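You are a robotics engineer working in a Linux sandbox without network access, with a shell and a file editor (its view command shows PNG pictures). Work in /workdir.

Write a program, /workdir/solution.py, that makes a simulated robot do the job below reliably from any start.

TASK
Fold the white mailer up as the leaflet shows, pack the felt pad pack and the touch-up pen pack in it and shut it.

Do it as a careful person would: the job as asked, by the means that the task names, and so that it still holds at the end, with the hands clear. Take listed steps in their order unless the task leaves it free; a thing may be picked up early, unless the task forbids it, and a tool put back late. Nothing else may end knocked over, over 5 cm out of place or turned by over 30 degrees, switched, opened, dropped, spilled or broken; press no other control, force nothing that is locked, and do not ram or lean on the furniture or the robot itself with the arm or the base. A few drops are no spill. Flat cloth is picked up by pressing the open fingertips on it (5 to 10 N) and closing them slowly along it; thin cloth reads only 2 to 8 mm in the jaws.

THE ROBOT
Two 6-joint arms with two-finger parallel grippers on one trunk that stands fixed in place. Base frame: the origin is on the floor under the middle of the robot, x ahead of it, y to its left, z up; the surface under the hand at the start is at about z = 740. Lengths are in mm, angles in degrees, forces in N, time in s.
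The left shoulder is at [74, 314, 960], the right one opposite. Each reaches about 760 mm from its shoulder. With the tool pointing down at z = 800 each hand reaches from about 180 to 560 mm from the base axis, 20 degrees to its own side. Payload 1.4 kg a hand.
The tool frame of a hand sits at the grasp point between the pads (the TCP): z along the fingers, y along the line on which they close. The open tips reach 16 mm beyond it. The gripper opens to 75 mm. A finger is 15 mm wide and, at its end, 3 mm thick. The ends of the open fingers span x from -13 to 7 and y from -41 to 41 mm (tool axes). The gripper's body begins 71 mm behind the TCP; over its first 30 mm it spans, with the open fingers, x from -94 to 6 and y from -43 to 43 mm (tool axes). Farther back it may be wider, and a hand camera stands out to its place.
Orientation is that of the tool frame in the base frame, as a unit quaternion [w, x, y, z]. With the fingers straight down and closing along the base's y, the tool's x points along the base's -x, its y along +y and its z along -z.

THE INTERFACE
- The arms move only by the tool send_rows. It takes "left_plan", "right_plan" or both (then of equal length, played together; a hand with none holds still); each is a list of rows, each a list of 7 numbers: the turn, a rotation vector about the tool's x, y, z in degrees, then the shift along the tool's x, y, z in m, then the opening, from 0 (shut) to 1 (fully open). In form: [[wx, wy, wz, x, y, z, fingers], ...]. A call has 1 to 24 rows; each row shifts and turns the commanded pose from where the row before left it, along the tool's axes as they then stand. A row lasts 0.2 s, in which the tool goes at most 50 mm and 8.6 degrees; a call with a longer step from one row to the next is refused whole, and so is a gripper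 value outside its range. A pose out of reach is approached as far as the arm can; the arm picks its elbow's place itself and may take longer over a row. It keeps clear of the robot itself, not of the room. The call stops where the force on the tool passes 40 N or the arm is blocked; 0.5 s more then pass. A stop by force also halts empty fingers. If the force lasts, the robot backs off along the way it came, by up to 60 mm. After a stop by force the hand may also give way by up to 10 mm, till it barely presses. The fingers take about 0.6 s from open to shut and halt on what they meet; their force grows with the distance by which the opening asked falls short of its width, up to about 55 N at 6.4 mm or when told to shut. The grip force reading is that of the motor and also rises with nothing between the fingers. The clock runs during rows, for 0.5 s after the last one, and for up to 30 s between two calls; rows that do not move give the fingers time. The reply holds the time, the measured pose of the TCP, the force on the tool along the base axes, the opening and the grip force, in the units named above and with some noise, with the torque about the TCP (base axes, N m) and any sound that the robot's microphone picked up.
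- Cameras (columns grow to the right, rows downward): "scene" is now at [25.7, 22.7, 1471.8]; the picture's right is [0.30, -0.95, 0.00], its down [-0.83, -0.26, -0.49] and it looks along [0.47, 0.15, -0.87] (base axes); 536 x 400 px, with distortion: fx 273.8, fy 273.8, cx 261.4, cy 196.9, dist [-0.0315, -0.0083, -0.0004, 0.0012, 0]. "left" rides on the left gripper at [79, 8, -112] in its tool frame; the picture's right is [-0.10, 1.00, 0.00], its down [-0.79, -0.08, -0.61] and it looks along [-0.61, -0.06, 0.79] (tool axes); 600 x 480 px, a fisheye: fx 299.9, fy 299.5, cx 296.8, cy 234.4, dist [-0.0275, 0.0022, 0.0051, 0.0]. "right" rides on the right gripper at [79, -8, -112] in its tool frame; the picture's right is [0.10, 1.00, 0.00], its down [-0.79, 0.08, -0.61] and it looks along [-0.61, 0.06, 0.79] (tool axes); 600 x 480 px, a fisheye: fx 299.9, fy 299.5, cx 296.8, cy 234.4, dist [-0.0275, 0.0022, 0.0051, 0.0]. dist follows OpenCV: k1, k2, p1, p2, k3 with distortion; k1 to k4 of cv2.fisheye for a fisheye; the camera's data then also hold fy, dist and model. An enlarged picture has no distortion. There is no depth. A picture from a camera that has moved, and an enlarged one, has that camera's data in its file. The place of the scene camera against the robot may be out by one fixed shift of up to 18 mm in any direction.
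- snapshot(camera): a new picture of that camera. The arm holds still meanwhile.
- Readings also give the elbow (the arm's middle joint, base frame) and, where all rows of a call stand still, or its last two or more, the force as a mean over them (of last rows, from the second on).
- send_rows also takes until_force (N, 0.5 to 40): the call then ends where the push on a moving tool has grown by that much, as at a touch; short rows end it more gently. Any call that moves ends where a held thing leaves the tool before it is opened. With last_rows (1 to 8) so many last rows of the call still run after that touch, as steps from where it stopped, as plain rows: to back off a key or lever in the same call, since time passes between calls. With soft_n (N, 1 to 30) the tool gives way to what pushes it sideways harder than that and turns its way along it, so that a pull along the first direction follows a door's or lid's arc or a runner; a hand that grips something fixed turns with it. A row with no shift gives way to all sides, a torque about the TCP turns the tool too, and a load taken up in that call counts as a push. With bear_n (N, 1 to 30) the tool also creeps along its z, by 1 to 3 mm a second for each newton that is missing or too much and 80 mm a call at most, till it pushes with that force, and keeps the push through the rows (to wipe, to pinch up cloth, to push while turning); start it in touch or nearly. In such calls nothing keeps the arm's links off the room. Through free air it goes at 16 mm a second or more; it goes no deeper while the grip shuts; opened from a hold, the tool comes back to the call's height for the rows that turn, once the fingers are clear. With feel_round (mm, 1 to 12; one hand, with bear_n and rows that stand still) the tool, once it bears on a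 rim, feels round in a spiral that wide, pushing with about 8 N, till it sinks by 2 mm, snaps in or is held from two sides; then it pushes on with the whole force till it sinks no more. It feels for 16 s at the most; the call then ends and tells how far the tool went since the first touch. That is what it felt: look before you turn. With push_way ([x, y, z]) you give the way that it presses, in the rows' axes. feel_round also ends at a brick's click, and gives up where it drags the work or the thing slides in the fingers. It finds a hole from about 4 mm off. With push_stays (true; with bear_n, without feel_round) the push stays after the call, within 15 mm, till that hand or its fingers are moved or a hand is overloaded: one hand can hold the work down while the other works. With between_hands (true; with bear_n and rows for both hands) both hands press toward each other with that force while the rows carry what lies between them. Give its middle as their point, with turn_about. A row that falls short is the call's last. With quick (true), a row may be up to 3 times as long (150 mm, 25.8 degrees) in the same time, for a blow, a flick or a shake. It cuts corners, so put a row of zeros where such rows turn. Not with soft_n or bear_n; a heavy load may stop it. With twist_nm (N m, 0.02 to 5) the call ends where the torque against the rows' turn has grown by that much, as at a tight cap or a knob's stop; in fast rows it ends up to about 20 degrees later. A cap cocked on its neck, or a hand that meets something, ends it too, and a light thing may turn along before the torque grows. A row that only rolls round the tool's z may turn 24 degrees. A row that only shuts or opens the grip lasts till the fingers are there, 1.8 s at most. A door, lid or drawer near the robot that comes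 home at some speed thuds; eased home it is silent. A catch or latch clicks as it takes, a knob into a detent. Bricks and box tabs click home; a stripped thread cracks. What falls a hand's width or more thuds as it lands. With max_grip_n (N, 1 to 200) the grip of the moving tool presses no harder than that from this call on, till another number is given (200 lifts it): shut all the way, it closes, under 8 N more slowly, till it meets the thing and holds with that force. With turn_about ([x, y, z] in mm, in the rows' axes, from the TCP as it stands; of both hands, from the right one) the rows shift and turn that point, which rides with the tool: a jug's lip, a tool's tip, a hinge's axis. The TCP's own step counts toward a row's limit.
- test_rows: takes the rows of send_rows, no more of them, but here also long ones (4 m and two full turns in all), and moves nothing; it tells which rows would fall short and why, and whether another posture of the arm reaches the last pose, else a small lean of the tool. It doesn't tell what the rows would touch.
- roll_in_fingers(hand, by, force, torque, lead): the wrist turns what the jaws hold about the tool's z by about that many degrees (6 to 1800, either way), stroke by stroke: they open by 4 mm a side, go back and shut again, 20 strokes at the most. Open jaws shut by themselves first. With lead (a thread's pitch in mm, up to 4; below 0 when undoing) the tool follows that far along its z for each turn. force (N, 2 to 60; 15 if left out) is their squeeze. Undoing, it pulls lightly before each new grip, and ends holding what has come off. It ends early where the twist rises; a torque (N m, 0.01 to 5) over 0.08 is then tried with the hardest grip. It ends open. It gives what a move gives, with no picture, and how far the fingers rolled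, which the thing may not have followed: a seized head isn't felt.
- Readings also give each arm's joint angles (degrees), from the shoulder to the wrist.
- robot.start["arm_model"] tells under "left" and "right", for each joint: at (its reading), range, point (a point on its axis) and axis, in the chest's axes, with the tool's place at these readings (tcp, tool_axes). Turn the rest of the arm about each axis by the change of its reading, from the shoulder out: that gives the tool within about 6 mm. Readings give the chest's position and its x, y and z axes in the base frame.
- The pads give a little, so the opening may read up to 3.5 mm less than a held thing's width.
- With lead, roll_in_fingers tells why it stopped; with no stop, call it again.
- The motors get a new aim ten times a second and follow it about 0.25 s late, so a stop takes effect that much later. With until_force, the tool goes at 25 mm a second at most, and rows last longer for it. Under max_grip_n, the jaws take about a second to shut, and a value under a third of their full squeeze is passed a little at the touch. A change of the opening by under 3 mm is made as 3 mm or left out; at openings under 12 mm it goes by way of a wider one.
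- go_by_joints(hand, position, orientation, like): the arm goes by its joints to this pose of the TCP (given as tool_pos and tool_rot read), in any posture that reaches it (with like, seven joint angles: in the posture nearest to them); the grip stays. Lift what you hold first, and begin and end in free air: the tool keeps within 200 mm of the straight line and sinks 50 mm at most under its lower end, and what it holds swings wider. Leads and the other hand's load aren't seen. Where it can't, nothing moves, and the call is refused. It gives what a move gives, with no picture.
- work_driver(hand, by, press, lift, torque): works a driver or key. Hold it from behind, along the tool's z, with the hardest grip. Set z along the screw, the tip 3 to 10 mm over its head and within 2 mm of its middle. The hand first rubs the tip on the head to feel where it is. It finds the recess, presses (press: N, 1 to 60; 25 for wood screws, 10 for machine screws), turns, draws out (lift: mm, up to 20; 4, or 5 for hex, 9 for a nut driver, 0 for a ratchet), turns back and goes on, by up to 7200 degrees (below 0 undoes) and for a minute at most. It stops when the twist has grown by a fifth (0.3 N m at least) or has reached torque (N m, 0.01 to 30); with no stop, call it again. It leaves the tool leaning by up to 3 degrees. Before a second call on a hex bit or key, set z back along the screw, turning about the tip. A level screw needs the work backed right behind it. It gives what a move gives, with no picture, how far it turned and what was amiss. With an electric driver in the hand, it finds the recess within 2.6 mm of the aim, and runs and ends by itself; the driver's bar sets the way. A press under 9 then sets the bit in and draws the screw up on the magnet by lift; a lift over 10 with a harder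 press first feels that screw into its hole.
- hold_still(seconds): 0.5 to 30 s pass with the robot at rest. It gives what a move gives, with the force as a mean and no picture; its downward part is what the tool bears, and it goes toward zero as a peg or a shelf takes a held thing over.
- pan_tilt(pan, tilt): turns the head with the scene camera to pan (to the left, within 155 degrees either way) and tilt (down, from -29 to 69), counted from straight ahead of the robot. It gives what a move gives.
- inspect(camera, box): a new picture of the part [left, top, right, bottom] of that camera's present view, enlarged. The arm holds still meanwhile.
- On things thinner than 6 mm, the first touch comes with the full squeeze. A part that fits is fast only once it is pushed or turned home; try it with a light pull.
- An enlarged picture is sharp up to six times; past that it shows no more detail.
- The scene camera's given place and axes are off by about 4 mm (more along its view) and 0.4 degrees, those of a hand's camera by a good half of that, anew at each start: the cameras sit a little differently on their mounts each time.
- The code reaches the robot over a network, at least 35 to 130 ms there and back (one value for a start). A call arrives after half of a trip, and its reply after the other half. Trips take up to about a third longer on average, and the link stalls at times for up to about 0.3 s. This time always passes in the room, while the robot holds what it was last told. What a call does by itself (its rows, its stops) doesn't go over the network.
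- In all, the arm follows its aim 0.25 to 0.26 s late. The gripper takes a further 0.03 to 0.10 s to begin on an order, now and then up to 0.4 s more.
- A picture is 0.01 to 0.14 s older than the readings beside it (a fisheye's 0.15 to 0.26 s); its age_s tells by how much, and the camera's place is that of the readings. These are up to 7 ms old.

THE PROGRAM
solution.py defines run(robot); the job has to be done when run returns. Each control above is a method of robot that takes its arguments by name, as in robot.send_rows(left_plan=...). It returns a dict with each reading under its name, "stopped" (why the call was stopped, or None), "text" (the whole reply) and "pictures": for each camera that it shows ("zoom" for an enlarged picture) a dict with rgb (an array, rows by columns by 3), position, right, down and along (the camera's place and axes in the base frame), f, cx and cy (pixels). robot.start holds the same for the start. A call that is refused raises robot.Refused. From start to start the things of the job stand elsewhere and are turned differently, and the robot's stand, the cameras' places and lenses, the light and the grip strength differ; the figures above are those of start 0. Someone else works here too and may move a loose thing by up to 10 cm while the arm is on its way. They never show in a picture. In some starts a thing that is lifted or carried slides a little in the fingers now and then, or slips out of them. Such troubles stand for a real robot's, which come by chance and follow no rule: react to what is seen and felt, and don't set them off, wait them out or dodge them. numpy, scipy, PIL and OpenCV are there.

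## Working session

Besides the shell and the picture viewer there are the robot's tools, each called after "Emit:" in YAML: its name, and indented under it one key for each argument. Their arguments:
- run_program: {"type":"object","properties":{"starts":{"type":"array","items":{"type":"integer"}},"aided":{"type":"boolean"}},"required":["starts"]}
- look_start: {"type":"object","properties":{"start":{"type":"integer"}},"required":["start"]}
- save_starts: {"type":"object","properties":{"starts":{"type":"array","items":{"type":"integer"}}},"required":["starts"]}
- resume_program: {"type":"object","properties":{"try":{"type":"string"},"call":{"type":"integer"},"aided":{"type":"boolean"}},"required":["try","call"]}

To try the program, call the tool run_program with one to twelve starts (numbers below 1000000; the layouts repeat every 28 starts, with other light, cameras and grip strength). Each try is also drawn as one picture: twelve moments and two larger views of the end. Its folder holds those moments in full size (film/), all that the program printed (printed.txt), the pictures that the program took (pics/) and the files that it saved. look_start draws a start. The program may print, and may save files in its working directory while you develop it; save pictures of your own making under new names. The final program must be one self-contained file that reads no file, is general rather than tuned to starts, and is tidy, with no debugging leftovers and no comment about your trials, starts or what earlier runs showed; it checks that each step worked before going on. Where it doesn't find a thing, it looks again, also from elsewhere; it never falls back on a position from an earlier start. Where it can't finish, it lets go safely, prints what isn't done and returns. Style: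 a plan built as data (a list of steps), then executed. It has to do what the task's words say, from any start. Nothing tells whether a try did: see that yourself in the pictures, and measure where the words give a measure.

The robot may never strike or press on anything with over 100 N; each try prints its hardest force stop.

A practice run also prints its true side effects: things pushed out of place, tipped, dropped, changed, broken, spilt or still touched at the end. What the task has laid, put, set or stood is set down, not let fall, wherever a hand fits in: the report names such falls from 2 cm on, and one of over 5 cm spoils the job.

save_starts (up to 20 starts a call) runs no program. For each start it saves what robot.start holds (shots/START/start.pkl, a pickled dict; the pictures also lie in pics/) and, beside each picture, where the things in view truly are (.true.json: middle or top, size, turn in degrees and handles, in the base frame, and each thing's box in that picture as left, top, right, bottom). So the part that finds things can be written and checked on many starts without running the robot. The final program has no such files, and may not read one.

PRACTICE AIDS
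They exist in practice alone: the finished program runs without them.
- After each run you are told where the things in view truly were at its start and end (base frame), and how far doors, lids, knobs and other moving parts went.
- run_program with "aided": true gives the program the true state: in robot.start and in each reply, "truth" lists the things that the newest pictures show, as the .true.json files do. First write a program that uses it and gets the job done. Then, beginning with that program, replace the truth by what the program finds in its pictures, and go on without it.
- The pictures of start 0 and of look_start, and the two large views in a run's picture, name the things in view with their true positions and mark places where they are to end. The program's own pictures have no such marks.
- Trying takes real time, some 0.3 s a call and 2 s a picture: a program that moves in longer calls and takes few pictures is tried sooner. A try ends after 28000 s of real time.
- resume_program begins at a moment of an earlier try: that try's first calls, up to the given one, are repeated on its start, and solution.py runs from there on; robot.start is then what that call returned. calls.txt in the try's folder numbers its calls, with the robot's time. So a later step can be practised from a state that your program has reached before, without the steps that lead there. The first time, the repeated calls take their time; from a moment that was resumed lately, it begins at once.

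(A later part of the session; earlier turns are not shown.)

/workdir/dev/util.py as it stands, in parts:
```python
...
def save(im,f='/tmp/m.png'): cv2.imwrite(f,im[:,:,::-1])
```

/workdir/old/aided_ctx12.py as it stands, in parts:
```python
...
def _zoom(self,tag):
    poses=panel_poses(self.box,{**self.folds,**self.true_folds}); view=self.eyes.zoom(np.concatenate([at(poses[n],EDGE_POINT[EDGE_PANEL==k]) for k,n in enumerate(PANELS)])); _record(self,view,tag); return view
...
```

View /tmp/m.png

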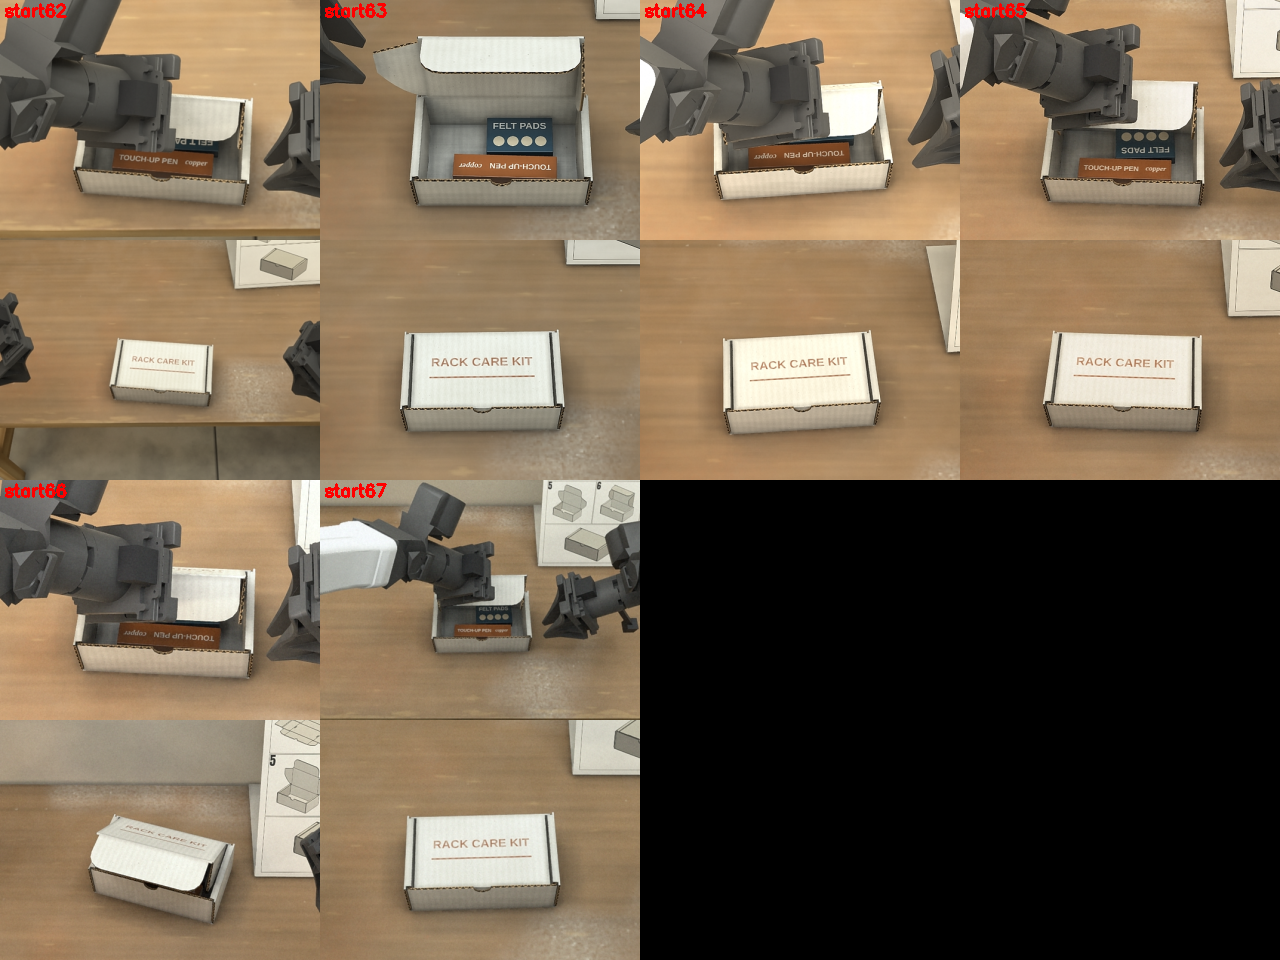

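```bash
cd /workdir; ls runs/123_start66 runs/123_start66/pics | head -150; cat runs/123_start66/printed.txt; tail -60 runs/123_start66/calls.txt
```

```text
runs/123_start66:
calls.txt
film
film.png
pics
printed.txt
solution.py

runs/123_start66/pics:
000_left.json
000_left.png
000_right.json
000_right.png
000_scene.json
000_scene.png
005_scene.json
005_scene.png
006_scene.json
006_scene.png
007_zoom.json
007_zoom.png
008_scene.json
008_scene.png
013_left.json
013_left.png
014_right.json
014_right.png
017_left.json
017_left.png
018_right.json
018_right.png
022_left.json
022_left.png
023_right.json
023_right.png
027_left.json
027_left.png
028_right.json
028_right.png
032_left.json
032_left.png
033_right.json
033_right.png
037_scene.json
037_scene.png
038_zoom.json
038_zoom.png
039_scene.json
039_scene.png
040_scene.json
040_scene.png
043_right.json
043_right.png
046_right.json
046_right.png
057_scene.json
057_scene.png
058_scene.json
058_scene.png
059_scene.json
059_scene.png
062_left.json
062_left.png
065_left.json
065_left.png
076_scene.json
076_scene.png
077_scene.json
077_scene.png
078_zoom.json
078_zoom.png
082_left.json
082_left.png
083_right.json
083_right.png
100_scene.json
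100_scene.png
101_zoom.json
101_zoom.png
105_left.json
105_left.png
106_right.json
106_right.png
118_scene.json
118_scene.png
120_scene.json
120_scene.png
121_zoom.json
121_zoom.png
126_left.json
126_left.png
127_right.json
127_right.png
140_scene.json
140_scene.png
141_zoom.json
141_zoom.png
144_left.json
144_left.png
145_right.json
145_right.png
164_scene.json
164_scene.png
165_zoom.json
165_zoom.png
168_left.json
168_left.png
169_right.json
169_right.png
186_scene.json
186_scene.png
187_zoom.json
187_zoom.png
190_left.json
190_left.png
191_right.json
191_right.png
204_scene.json
204_scene.png
205_zoom.json
205_zoom.png
208_left.json
208_left.png
209_right.json
209_right.png
218_scene.json
218_scene.png
220_scene.json
220_scene.png
221_zoom.json
221_zoom.png
225_left.json
225_left.png
226_right.json
226_right.png
229_left.json
229_left.png
230_right.json
230_right.png
234_left.json
234_left.png
235_right.json
235_right.png
238_left.json
238_left.png
239_right.json
239_right.png
243_left.json
243_left.png
244_right.json
Not done: shut the lid
591 1329.2 s send_rows
592 1330.2 s send_rows
593 1331.0 s send_rows
594 1331.1 s inspect
595 1336.6 s send_rows
596 1338.7 s send_rows
597 1341.7 s send_rows
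598 1343.7 s send_rows
599 1343.8 s inspect
600 1347.6 s send_rows
601 1347.7 s inspect
602 1352.2 s send_rows
603 1355.0 s send_rows
604 1357.8 s send_rows
605 1358.8 s send_rows
606 1360.0 s send_rows
607 1362.4 s send_rows
608 1363.5 s send_rows
609 1364.5 s send_rows
610 1365.3 s send_rows
611 1365.4 s inspect
612 1370.8 s send_rows
613 1372.9 s send_rows
614 1375.9 s send_rows
615 1377.9 s send_rows
616 1378.0 s inspect
617 1381.7 s send_rows
618 1381.8 s inspect
619 1386.0 s send_rows
620 1388.8 s send_rows
621 1391.6 s send_rows
622 1392.6 s send_rows
623 1393.9 s send_rows
624 1396.3 s send_rows
625 1397.3 s send_rows
626 1398.3 s send_rows
627 1399.1 s send_rows
628 1399.2 s inspect
629 1405.2 s send_rows
630 1407.2 s send_rows
631 1410.4 s send_rows
632 1412.4 s send_rows
633 1412.5 s inspect
634 1416.6 s send_rows
635 1416.7 s inspect
636 1421.1 s send_rows
637 1423.9 s send_rows
638 1426.8 s send_rows
639 1427.8 s send_rows
640 1429.0 s send_rows
641 1431.5 s send_rows
642 1432.5 s send_rows
643 1433.5 s send_rows
644 1434.3 s send_rows
645 1434.5 s inspect
646 1439.2 s send_rows
647 1440.2 s send_rows
648 1441.0 s send_rows
649 1441.1 s inspect
650 1449.1 s send_rows
```

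```bash
cd /workdir; wc -l fin/*.py; grep -n "^def \|^class \|    def " fin/ops.py fin/main.py
```

```text
    93 fin/aided.py
   264 fin/arm.py
    17 fin/clear.py
    17 fin/dbg.py
    13 fin/ends.py
     6 fin/ex.py
   217 fin/geo.py
     7 fin/lint.py
    93 fin/main.py
    13 fin/mk.py
   581 fin/ops.py
   338 fin/prep.py
     4 fin/probe.py
    73 fin/psim.py
   138 fin/push.py
    25 fin/rt.py
    37 fin/same.py
   218 fin/see.py
    14 fin/surv.py
    20 fin/t.py
   230 fin/track.py
  2418 total
fin/ops.py:19:def swung(panel, deg, point):
fin/ops.py:24:class Job(Bench):
fin/ops.py:27:    def __init__(self, robot):
fin/ops.py:33:    def slack(self):
fin/ops.py:43:    def look(self, **loose):
fin/ops.py:47:    def lock(self, side):
fin/ops.py:55:    def see_packs(self):
fin/ops.py:60:    def frame(self, panel, folds=()):
fin/ops.py:64:    def flap_height(self, side):
fin/ops.py:67:    def is_shut(self):
fin/ops.py:72:    def way(self, arm, point, R, spot=END, push=(0, 0, 0), grip=None):
fin/ops.py:77:    def sweep(self, arm, way, start, end, force, most, stride=18):
fin/ops.py:89:    def stand_by(self, arm):
fin/ops.py:92:    def leave(self, arm, opening=None, rise=12):
fin/ops.py:103:    def leave_holds(self):
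fin/ops.py:108:    def withdraw(self, arm):
fin/ops.py:118:    def recover(self):
fin/ops.py:129:    def press(self, arm, name):
fin/ops.py:148:    def hold(self, arm, name):
fin/ops.py:164:    def hold_wall(self, arm):
fin/ops.py:166:        def wall(y, z, opening, force=0.):
fin/ops.py:178:    def hold_lid(self, arm):
fin/ops.py:180:        def lid(y, height, opening, force=0., azimuth=-90, dip=26):
fin/ops.py:193:    def let_go(self, arm):
fin/ops.py:201:    def tilt_floor(self, arm):
fin/ops.py:206:        def tip(x, z, push=(0, 0, 0)):
fin/ops.py:209:        def edge(a, force, radius=160.5):
fin/ops.py:226:    def front_way(self, arm, a, radius=46, force=0., lean=None, opening=40):
fin/ops.py:232:    def raise_front(self, arm):
fin/ops.py:234:        def ramp(tilt, radius, opening=56, z=0):
fin/ops.py:238:        def pinch(a, tilt, force=0.):
fin/ops.py:267:    def push_front(self, arm):
fin/ops.py:281:    def push_back(self, arm, hold, end):
fin/ops.py:283:        def peg(a, force=0., y=None):
fin/ops.py:305:    def spread_wing(self, arm):
fin/ops.py:307:        def wing(a, opening=0):
fin/ops.py:320:    def fold_ear(self, arm, wall):
fin/ops.py:324:        def ear(a, radius=37., force=0.):
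fin/ops.py:340:    def square_wall(self, arm, wall):
fin/ops.py:344:        def ear(a, opening=0, force=0., short=0.):
fin/ops.py:361:    def flap_way(self, arm, y, z, lean, opening=0, finger=0, force=(0, 0), x=-8):
fin/ops.py:366:    def lift_flap(self, arm):
fin/ops.py:370:        def edge(y, z, force=(0, 0)):
fin/ops.py:373:        def bent(a, force=9.5):
fin/ops.py:393:    def roll_flap(self, arm):
fin/ops.py:398:        def peg(a):
fin/ops.py:445:    def pack_in(self, name, arm):
fin/ops.py:449:        def over(x, y, z, lean=lean, opening=0):
fin/ops.py:452:        def ways(pack):
fin/ops.py:483:    def fold_tuck(self, arm):
fin/ops.py:486:        def tuck(a, radius=None, force=0., y=15):
fin/ops.py:501:    def fold_wing(self, arm):
fin/ops.py:503:        def wing(a, radius=36, force=0.):
fin/ops.py:517:    def wedge(self, arm, lid, tuck, slack, force, lift=0.):
fin/ops.py:528:    def tuck_in(self, arm):
fin/ops.py:556:    def shut_lid(self, arm):
fin/ops.py:558:        def top(lid, force, lean=5., lift=0.):
fin/ops.py:562:        def from_crease():
fin/main.py:9:def fold(title, action, arguments, crease, least, span):
fin/main.py:13:def park(name, hand):
fin/main.py:17:def pack(name, hand):
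fin/main.py:21:def spread(side):
fin/main.py:26:def side_wall(side):
fin/main.py:64:def carry_out(job, step):
fin/main.py:83:def run(robot):
```

```bash
cd /workdir; sed -n 1,128p fin/ops.py; sed -n 478,581p fin/ops.py; cat fin/main.py
```

```text
# ---------------------------------------------------------------- folding and packing
MIRROR = np.diag([1., -1, 1, 1])
BACK_CREASE = np.array([51.5, 0, 0])
# Where the fingertips set a pack down: x, y, z, how far from its middle they hold it, and their lean away from the lid.
BERTHS = {'felt pad pack': (17, 43, 16, 20, 16), 'pen pack': (-16, 20, 22, 24, 9)}
# The folds of a side whose tab has clicked home.
LOCKED = {'outer': 90, 'top': 81, 'inner': 98, 'front ear': 90, 'back ear': 90}
# Where the fingertips hold the card down: x, y, their azimuth, dip and roll, and their opening.
HOLDS = {'back wall': (103, -10, (-88, 46, 0), 0), 'rear of floor': (22, 52, (-88, 46, 0), 0),
         'side of floor': (-5, 76, (-81, 42, 15), 0), 'flap': (0, 165, (-90, 46, 0), 70),
         'tray': (-5, 24, (-60, 52, 0), 0)}
# At these angles of an ear: the azimuth, dip and roll that keep the hand off the wing and the walls.
EAR_TURNS = {'front': ([-30, 30, 90, 150, 176], [-60, -70, -80, -99, -102], [48, 48, 48, 37, 34.5], [0, 0, 0, -3, -12]),
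             'back': ([-35, 60, 90, 120, 176], [-42, -70, -70, -70, -52], [32, 32, 32, 28, 24], [-92] * 5)}


def swung(panel, deg, point):
    """Where a point of the flat blank gets to when this panel's crease is folded."""
    return at(hinge(*PANELS[panel][1:3], deg), point)


class Job(Bench):
    """Poses and forces are written for the left hand, in the mailer's frame; the right hand mirrors them."""

    def __init__(self, robot):
        super().__init__(robot)
        self.holds = {self.left: None, self.right: None}
        self.folds, self.loose, self.locked, self.packed = dict.fromkeys(PANELS, 0.), {}, set(), set()

    # ---- how the mailer stands
    def slack(self):
        """The creases that may give a little while others are worked on."""
        folds = self.folds
        walls = [wall for wall in ('front', 'back') if folds[wall] > 20 and len(self.locked) < 2]
        flaps = [f'{side} {wall} ear' for side in HANDS for wall in walls]
        if folds['back'] > 42:
            flaps += ['left wing', 'right wing', 'lid']
        tuck = ['tuck'] if folds['tuck'] > 30 or 'lid' in self.holds.values() else []
        return walls + [name for name in flaps if folds[name] < 60] + tuck

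    def look(self, **loose):
        """See where the mailer lies and how far its creases are folded."""
        self.box, self.folds = self.eyes.mailer(self.box, self.folds, self.slack(), loose or self.loose)

    def lock(self, side):
        """Note that a side's tab sits in its slot, which fixes the folds there."""
        self.locked.add(side)
        self.loose = {}
        self.folds.update({f'{side} {name}': angle for name, angle in LOCKED.items()})
        if len(self.locked) == 2:
            self.folds.update(front=89.5, back=89.5)

    def see_packs(self):
        view = self.eyes.zoom(at(self.box, CUBE * [150, 230, 120]))
        self.packed = {name for name in PACKS if shows_in_tray(view, self.box, name)}
        self.log(str(self.packed))

    def frame(self, panel, folds=()):
        """A panel's pose in the mailer's frame, with these folds in place of the ones seen."""
        return panel_poses(np.eye(4), {**self.folds, **dict(folds)})[panel]

    def flap_height(self, side):
        return at(self.frame(side + ' inner'), [0, 213 if side == 'left' else -213, 0])[2]

    def is_shut(self):
        """Whether the lid lies level, with the tuck inside the front wall."""
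        return self.folds['lid'] >= 86 and at(self.frame('tuck'), [240, 0, 0])[0] > -54

    # ---- moving about the mailer and holding it
    def way(self, arm, point, R, spot=END, push=(0, 0, 0), grip=None):
        """The waypoint at which this spot of the hand lies at this point."""
        M = MIRROR if arm.side < 0 else np.eye(4)
        return self.box @ M @ tips_at(point, R, spot) @ M, grip, list((self.box @ M)[:3, :3] @ push)

    def sweep(self, arm, way, start, end, force, most, stride=18):
        """Push a panel round its crease, never far ahead of it, and the harder the more the fingertip lags."""
        angles = np.arange(start - 10, end + 20, 2.)
        tips = np.array([at(way(a)[0], END) for a in angles])
        reached, tired = start, 0
        while reached < end - 3 and tired < 3:
            aim = min(reached + stride, end + 4)
            self.go(arm, (way(aim)[0], way(aim - 10, force=force)[2]), speed=7, rest=1)
            before, reached = reached, angles[np.linalg.norm(tips - at(arm.now, END), axis=1).argmin()]
            tired += force >= most and reached < before + 4
            force = np.clip(force + np.clip(.13 * (aim - reached), -1, 2), 1, most)

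    def stand_by(self, arm):
        return self.way(arm, [-60, 230, 130], tool(-60, 55))

    def leave(self, arm, opening=None, rise=12):
        """Let go, draw the hand back along its fingers and take it to the side of the mailer."""
        self.go(arm, [0, 0, 0], opening, speed=14)
        T = raised(arm.goal, rise)
        _, y, z = at(inv(self.box) @ T, END)
        back = np.clip(min((105 - z) / -T[2, 2], 240 - y * arm.side), 0, 130)
        self.go(arm, T, T @ pose([0, 0, -back]), speed=14)
        self.go(arm, self.stand_by(arm), speed=25)
        self.rig.anchor(arm)
        self.holds[arm] = None

    def leave_holds(self):
        for arm in self.holds:
            if self.holds[arm]:
                self.leave(arm)

    def withdraw(self, arm):
        """Set down what is in a hand, or take it off whatever it touches."""
        if arm in self.taken and arm.width > 15:
            self.put_back(arm)
        elif self.calibrations > 1 and np.linalg.norm(at(arm.now, END) - self.box[:3, 3]) < 270:
            self.leave(arm, max(30, arm.width + 12) if arm.grip < arm.width - 1.5 else None)
        elif at(arm.now, END)[2] < TABLE + 40:
            self.go(arm, [0, 0, 0], raised(arm.goal, 60), speed=14)
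        self.holds[arm] = None

    def recover(self):
        """After a mishap, free both hands: first the one that was at work, unless the other is in its way."""
        busy = sorted(self.holds, key=lambda arm: bool(self.holds[arm]))
        for arm in busy * 2:
            if arm in busy:
                with contextlib.suppress(Trouble, self.rig.robot.Refused):
                    self.withdraw(arm)
                    busy.remove(arm)
        if self.calibrations > 1:
            self.look()

        self.go(arm, over(-12, y, 70, 8), over(-15, y + 40, 100, 6), over(-30, 215, 120, 0), speed=10)
        self.look()
        self.see_packs()

    # ---- the lid
    def fold_tuck(self, arm):
        """Push the tuck over while the other hand holds the lid. It has to spring back to less than square, for
        only its push against the front wall keeps the lid shut."""
        def tuck(a, radius=None, force=0., y=15):
            F = self.frame('tuck', {'tuck': a})
            point = at(F, [208.4 + (radius or np.interp(a, [90, 150], [45, 39])), y, -6])
            R = tool(*along(a, [-20, 40, 90, 160], [-78, -80, -80, -68], [34, 38, 48, 50]))
            return self.way(arm, point, R, END, F[:3, 2] * force, 0)
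        self.hold_lid(self.other(arm))
        start = self.folds['tuck'] - 8
        self.go(arm, self.way(arm, [20, 150, 195], tool(-76, 34), grip=0), tuck(start - 18, y=95), tuck(start - 18))
        self.go(arm, tuck(start, force=1), speed=7)
        self.sweep(arm, tuck, start, 147 + 4 * self.tries, 4, 10)
        self.log('tuck', True)
        if self.tries:
            self.rig.dwell(10 * self.tries)
        self.go(arm, *map(tuck, range(140, 59, -20)), tuck(50, 60), speed=10)

    def fold_wing(self, arm):
        """Lay a wing against the inside of the lid, from where it springs back to square."""
        def wing(a, radius=36, force=0.):
            F = self.frame('left wing', {'left wing': a})
            R = tool(*along(a, [0, 170], [-76, -55], [28, 18], [0, 60]))
            return self.way(arm, at(F, [149.5, 81 + radius, -7]), R, END, F[:3, 2] * force, 0)
        (self.hold_lid if arm is self.right else self.hold_wall)(self.other(arm))
        start = self.folds[arm.name + ' wing'] - 22
        self.go(arm, self.way(arm, [15, 175, 145], tool(-76, 38), grip=0), wing(start, 75), wing(start))
        self.sweep(arm, wing, start, (166 if arm is self.right else 178) + 5 * self.tries, 2, 7, 26)
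        self.rig.dwell(5 + 15 * self.tries)
        self.log('wing')
        self.go(arm, *[wing(a, force=1) for a in range(160, 99, -20)], wing(80), speed=6)
        self.log('back')
        self.go(arm, wing(60), wing(60, 80), speed=8)

    def wedge(self, arm, lid, tuck, slack, force, lift=0.):
        """The front fingertip on the tuck, and the rear finger behind the corner between tuck and lid."""
        radius, lean = along(lid, [0, 17, 30, 70], [40, 40, 38, 22], [6, 22, 25, 25])
        F, R = self.frame('lid', {'lid': lid}), rot(Y, -lean)
        front = at(self.frame('tuck', {'lid': lid, 'tuck': tuck}), [208.4 + radius, 20, -1.5])
        to_corner = (at(F, [209.9, 20, -1.5]) - front) @ R[:, 0]
        to_lid = (at(inv(F), front)[2] + 1.5) / -(F[:3, 2] @ R[:, 0])
        opening = min(max(to_corner, to_lid) + slack, OPENING)
        return self.way(arm, front + lift * R[:, 2], R @ tool(-90, np.interp(tuck, [60, 100], [48, 56])),
                        (6, -opening / 2, TIP), (0, 0, -force), opening)

    def tuck_in(self, arm):
        """Bring the lid down with its corner wedged between the fingers, so the tuck stays bent till it is inside."""
        holder = self.other(arm)
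        if self.folds['lid'] < 15:
            self.hold_wall(holder)
        lid, tuck = self.folds['lid'], self.folds['tuck']
        self.go(arm, self.way(arm, [-10, 140, 175], tool(-80, 42)),
                self.way(arm, [25 - lid, 110, 190], tool(-90, 42), grip=52))
        self.go(arm, self.wedge(arm, lid, tuck - 10, 12, 0, 14), rest=1)
        self.go(arm, *[self.wedge(arm, lid, a, *along(a, [85, 115], [12, 2], [1, 2]))
                       for a in np.linspace(tuck - 10, 115, 5)], speed=5, rest=1)
        self.log('wedge')
        aim = lid
        for _ in range(7):
            aims = np.linspace(aim, min(aim + 22, 73), 4)[1:]
            self.go(arm, *[self.wedge(arm, a, 115, 1, 2.5) for a in aims], speed=6, rest=1)
            self.log('lid %d' % aims[-1])
            if self.holds[holder] and aims[-1] > 15:
                self.let_go(holder)
            self.look(lid=range(int(lid) - 12, int(aims[-1]) + 14, 3), tuck=range(95, 141, 9))
            lid = self.folds['lid']
            aim = min(aims[-1], lid + 4)
            if aims[-1] > 72 and lid > 60:
                return
            if np.linalg.norm(gap(self.box, self.place)[0]) > 60:
                break
        raise Trouble('the lid does not follow the fingers')

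    def shut_lid(self, arm):
        """Press the lid home with the rear fingertip, which stays where it lay in the wedge."""
        def top(lid, force, lean=5., lift=0.):
            point = at(self.frame('lid', {'lid': lid}), [109.5 + radius, 20, -1.5]) + lift * Z
            return self.way(arm, point, rot(Y, -lean) @ tool(-90, 58), (6, 30, TIP), (0, 0, -force), 60)

        def from_crease():
            return at(inv(self.box @ self.frame('lid')) @ arm.now, [6, arm.side * arm.width / 2, TIP])[0] - 109.5
        lid, radius = self.folds['lid'], 72
        if lid < 64:
            self.tuck_in(arm)
            lid, radius = self.folds['lid'], np.clip(from_crease(), 55, 80)
        else:
            self.go(arm, self.way(arm, [-30, 120, 140], tool(-85, 50), grip=60), top(lid, 0, lift=25))
        self.go(arm, top(lid + 3, 3, 15), speed=4, rest=2)
        self.log('open u=%d' % radius)
        self.look(lid=range(55, 93, 3), tuck=range(70, 121, 10))
        radius = np.clip(from_crease(), 50, 85)
        self.go(arm, top(max(lid, 82), 3, 10), top(90, 4), speed=4, rest=2)
        self.log('down', True)
        self.go(arm, top(90, min(26 + 4 * self.tries, 36)), rest=4)
        self.log('press')
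        self.go(arm, top(90, 0), top(90, 0, lift=12), speed=4)
        self.log('ease')
        for each in (arm, self.other(arm)):
            self.leave(each)


# ---------------------------------------------------------------- the plan
# done: the check of a step's result. loose: the angles at which the creases that it works on may stand after it.
Step = collections.namedtuple('Step', 'title action arguments done loose', defaults=[{}])
TRIES = 6


def fold(title, action, arguments, crease, least, span):
    return Step(title, action, arguments, lambda job: job.folds[crease] >= least, {crease: range(*span, 3)})


def park(name, hand):
    return Step(f'lay the {name} aside', Job.park, (name, hand), lambda job: job.parked(name))


def pack(name, hand):
    return Step(f'pack the {name}', Job.pack_in, (name, hand), lambda job: name in job.packed)


def spread(side):
    return Step(f'bend the {side} wing back', Job.spread_wing, (side,), lambda job: job.folds[side + ' wing'] < 6,
                {side + ' wing': range(-30, 40, 3)})


def side_wall(side):
    outer, top, inner = (f'{side} {name}' for name in ('outer', 'top', 'inner'))
    return [Step(f'lift the {side} flap', Job.lift_flap, (side,), lambda job: job.flap_height(side) > 14,
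                 {top: range(0, 50, 6), inner: range(0, 40, 8), outer: range(0, 20, 6)}),
            Step(f'roll the {side} flap over', Job.roll_flap, (side,), lambda job: side in job.locked,
                 {outer: range(0, 91, 9), top: range(0, 91, 16), inner: range(0, 101, 20)})]


PLAN = [
    Step('find the mailer', Job.survey, (), lambda job: job.place is not None),
    Step('calibrate the arms', Job.calibrate, (), lambda job: job.calibrations > 0),
    park('felt pad pack', 'right'),
    park('pen pack', 'left'),
    Step('slide the mailer between the hands', Job.slide_blank, (), Job.in_place),
    Step('calibrate the arms there', Job.calibrate, (), lambda job: job.calibrations > 1),
    park('felt pad pack', 'right'),
    park('pen pack', 'left'),
    Step('raise the front wall', Job.raise_front, ('right',), lambda job: job.folds['front'] >= 30,
         {'front': range(0, 120, 5), 'back': range(0, 50, 10), 'floor': range(0, 45, 10)}),
    fold('fold the front wall up', Job.push_front, ('right',), 'front', 78, (20, 120)),
    fold('raise the back wall', Job.push_back, ('left', 'side of floor', 98), 'back', 44, (10, 110)),
    fold('fold the back wall up', Job.push_back, ('left', 'flap', 158), 'back', 78, (10, 110)),
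    *map(spread, HANDS),
    *[fold(f'fold the {side} {wall} ear in', Job.fold_ear, (side, wall), f'{side} {wall} ear', 86, (-30, 120))
      for side in HANDS for wall in ('front', 'back')],
    fold('square the front wall', Job.square_wall, ('left', 'front'), 'front', 83, (55, 110)),
    fold('square the back wall', Job.square_wall, ('left', 'back'), 'back', 84, (55, 110)),
    *side_wall('right'),
    *side_wall('left'),
    pack('felt pad pack', 'right'),
    pack('pen pack', 'left'),
    fold('fold the tuck in', Job.fold_tuck, ('right',), 'tuck', 64, (-10, 120)),
    fold('fold the right wing in', Job.fold_wing, ('right',), 'right wing', 83, (-20, 120)),
    fold('fold the left wing in', Job.fold_wing, ('left',), 'left wing', 83, (-20, 120)),
    Step('shut the lid', Job.shut_lid, ('left',), Job.is_shut, {'lid': range(-4, 95, 4), 'tuck': range(45, 111, 8)}),
]


def carry_out(job, step):
    """Do a step, and again if need be, till its result is seen. Tells whether it was."""
    job.loose = step.loose
    for job.tries in range(TRIES):
        if step.done(job):
            return True
        job.log('== %s try %d' % (step.title, job.tries))
        try:
            step.action(job, *[job.rig.arms.get(word, word) for word in step.arguments])
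            if step.loose:
                job.look()
        except (Trouble, job.rig.robot.Refused) as trouble:
            print(f'{step.title}: {trouble}')
            job.log('trouble %s' % trouble)
            with contextlib.suppress(Trouble, job.rig.robot.Refused):
                job.recover()
    return step.done(job)


def run(robot):
    job = Job(robot)
    for k, step in enumerate(PLAN):
        if not carry_out(job, step):
            print('Not done:', '; '.join(later.title for later in PLAN[k:]))
            break
    else:
        print('The mailer is folded, packed and shut.')
    with contextlib.suppress(Trouble, robot.Refused):
        job.recover()
        job.clear_view()
```

```bash
cd /workdir; ls runs/123_start66/pics | grep zoom.png | tail -24; sed -n 520,592p runs/123_start66/calls.txt | tr '\n' ';'
```

```text
575_zoom.png
588_zoom.png
595_zoom.png
597_zoom.png
599_zoom.png
601_zoom.png
604_zoom.png
614_zoom.png
619_zoom.png
621_zoom.png
631_zoom.png
636_zoom.png
639_zoom.png
649_zoom.png
654_zoom.png
656_zoom.png
666_zoom.png
671_zoom.png
673_zoom.png
684_zoom.png
689_zoom.png
691_zoom.png
701_zoom.png
705_zoom.png
520 1179.5 s send_rows;521 1181.7 s send_rows;522 1181.8 s inspect;523 1187.5 s send_rows;524 1188.9 s send_rows;525 1190.3 s send_rows;526 1191.8 s send_rows;527 1193.2 s send_rows;528 1194.4 s send_rows;529 1195.9 s send_rows;530 1197.3 s send_rows;531 1198.5 s send_rows;532 1204.1 s hold_still;533 1207.7 s send_rows;534 1210.0 s send_rows;535 1210.0 s inspect;536 1215.3 s send_rows;537 1217.1 s send_rows;538 1220.7 s send_rows;539 1223.4 s send_rows;540 1224.6 s send_rows;541 1226.2 s send_rows;542 1226.3 s inspect;543 1230.8 s send_rows;544 1230.9 s inspect;545 1235.3 s send_rows;546 1235.4 s inspect;547 1240.1 s send_rows;548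 1240.2 s inspect;549 1244.6 s send_rows;550 1244.7 s inspect;551 1249.0 s send_rows;552 1251.5 s send_rows;553 1253.9 s send_rows;554 1254.9 s send_rows;555 1256.1 s send_rows;556 1258.5 s send_rows;557 1259.5 s send_rows;558 1260.5 s send_rows;559 1262.5 s send_rows;560 1262.6 s inspect;561 1268.2 s send_rows;562 1270.2 s send_rows;563 1273.3 s send_rows;564 1275.3 s send_rows;565 1275.4 s inspect;566 1279.2 s send_rows;567 1279.3 s inspect;568 1283.4 s send_rows;569 1286.0 s send_rows;570 1288.4 s send_rows;571 1289.4 s send_rows;572 1290.6 s send_rows;573 1293.1 s send_rows;574 1294.1 s send_rows;575 1295.1 s send_rows;576 1295.9 s send_rows;577 1296.0 s inspect;578 1301.8 s send_rows;579 1304.3 s send_rows;580 1307.3 s send_rows;581 1309.3 s send_rows;582 1309.5 s inspect;583 1313.4 s send_rows;584 1313.5 s inspect;585 1318.3 s send_rows;586 1320.9 s send_rows;587 1323.5 s send_rows;588 1324.5 s send_rows;589 1325.7 s send_rows;590 1328.1 s send_rows;591 1329.2 s send_rows;592 1330.2 s send_rows;
```

```bash
cd /workdir; cat > /tmp/sheet.py <<'E'
import sys,glob
from PIL import Image,ImageDraw
d=sys.argv[1]; fs=sorted(glob.glob(d+'/pics/*_zoom.png'))[int(sys.argv[2]):int(sys.argv[3]) or None]
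W,H=400,300
cols=4
im=Image.new('RGB',(W*cols,H*((len(fs)+cols-1)//cols)))
for i,f in enumerate(fs):
    a=Image.open(f).convert('RGB'); a.thumbnail((W,H)); ImageDraw.Draw(a).text((3,3),f.split('/')[-1],fill='red'); im.paste(a,(i%cols*W,i//cols*H))
im.save('/tmp/m.png')
E
python /tmp/sheet.py runs/123_start66 -26 -14
```

```text
(no output)
```

View /tmp/m.png

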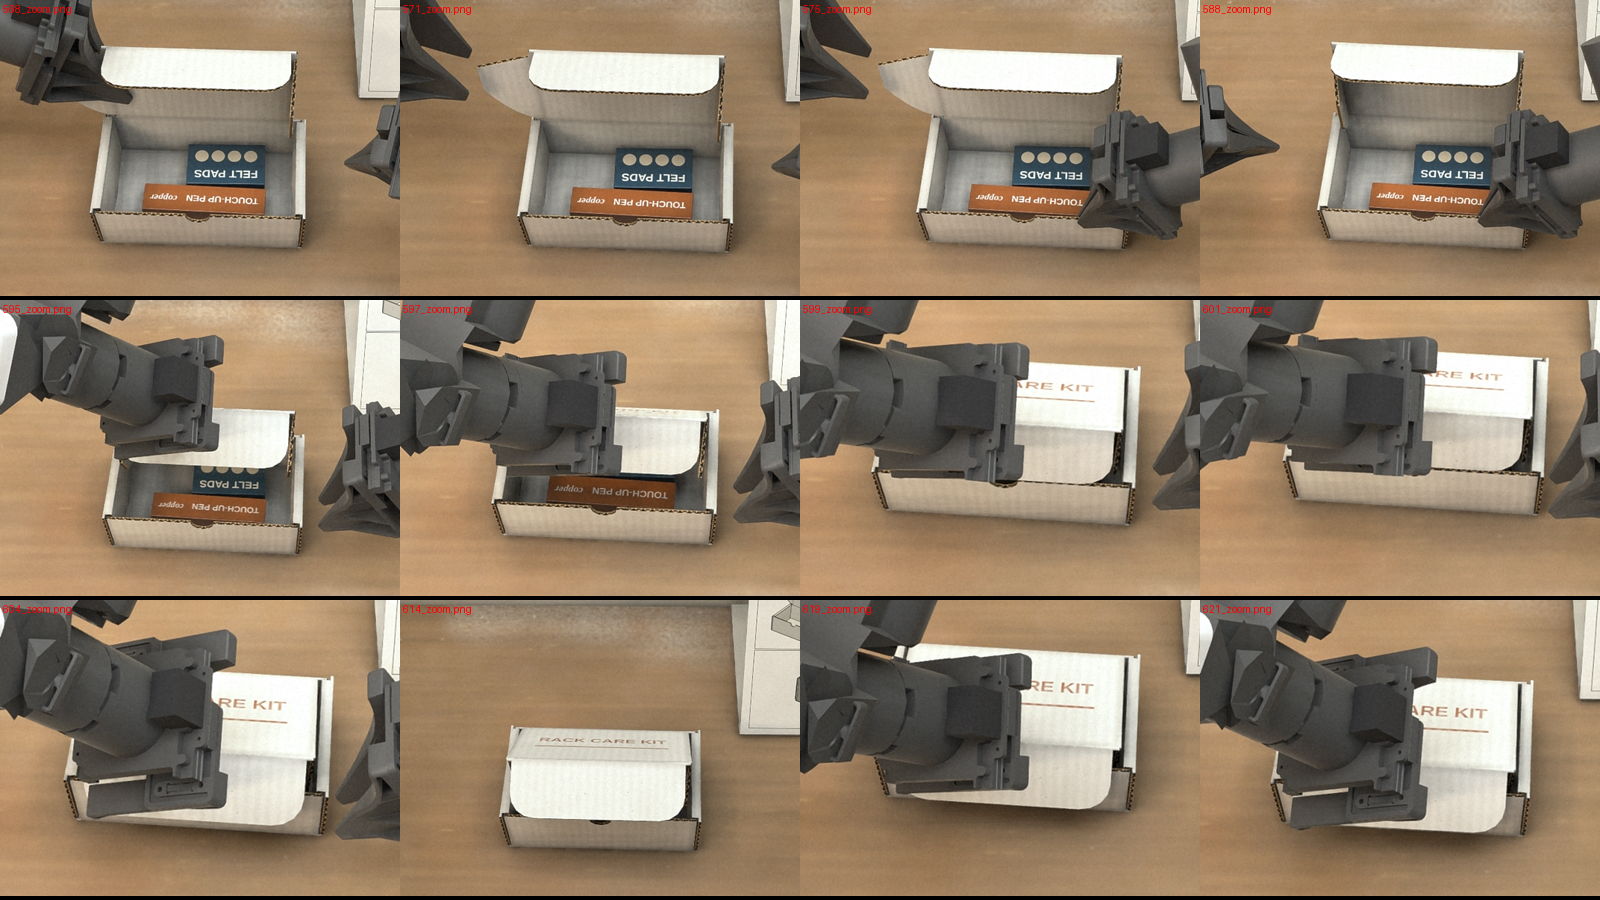

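```bash
cd /workdir; python - <<'E'
from PIL import Image
fs=['599','601','604']
ims=[Image.open(f'runs/123_start66/pics/{f}_zoom.png').convert('RGB') for f in fs]
print([i.size for i in ims])
W=sum(i.size[0] for i in ims)
im=Image.new('RGB',(W,ims[0].size[1]))
x=0
for i in ims: im.paste(i,(x,0)); x+=i.size[0]
im.thumbnail((2000,2000))
im.save('/tmp/m.png')
E
grep -n "lid \|wedge\|open u\|down\|press\|ease" $(ls -t runs/*/log.txt | head -3) | tail -40 | cut -c1-330
```

```text
[(536, 396), (536, 396), (536, 396)]
runs/122_start60/log.txt:24:  42 down:  | l[ 330 -233    8]w27
```

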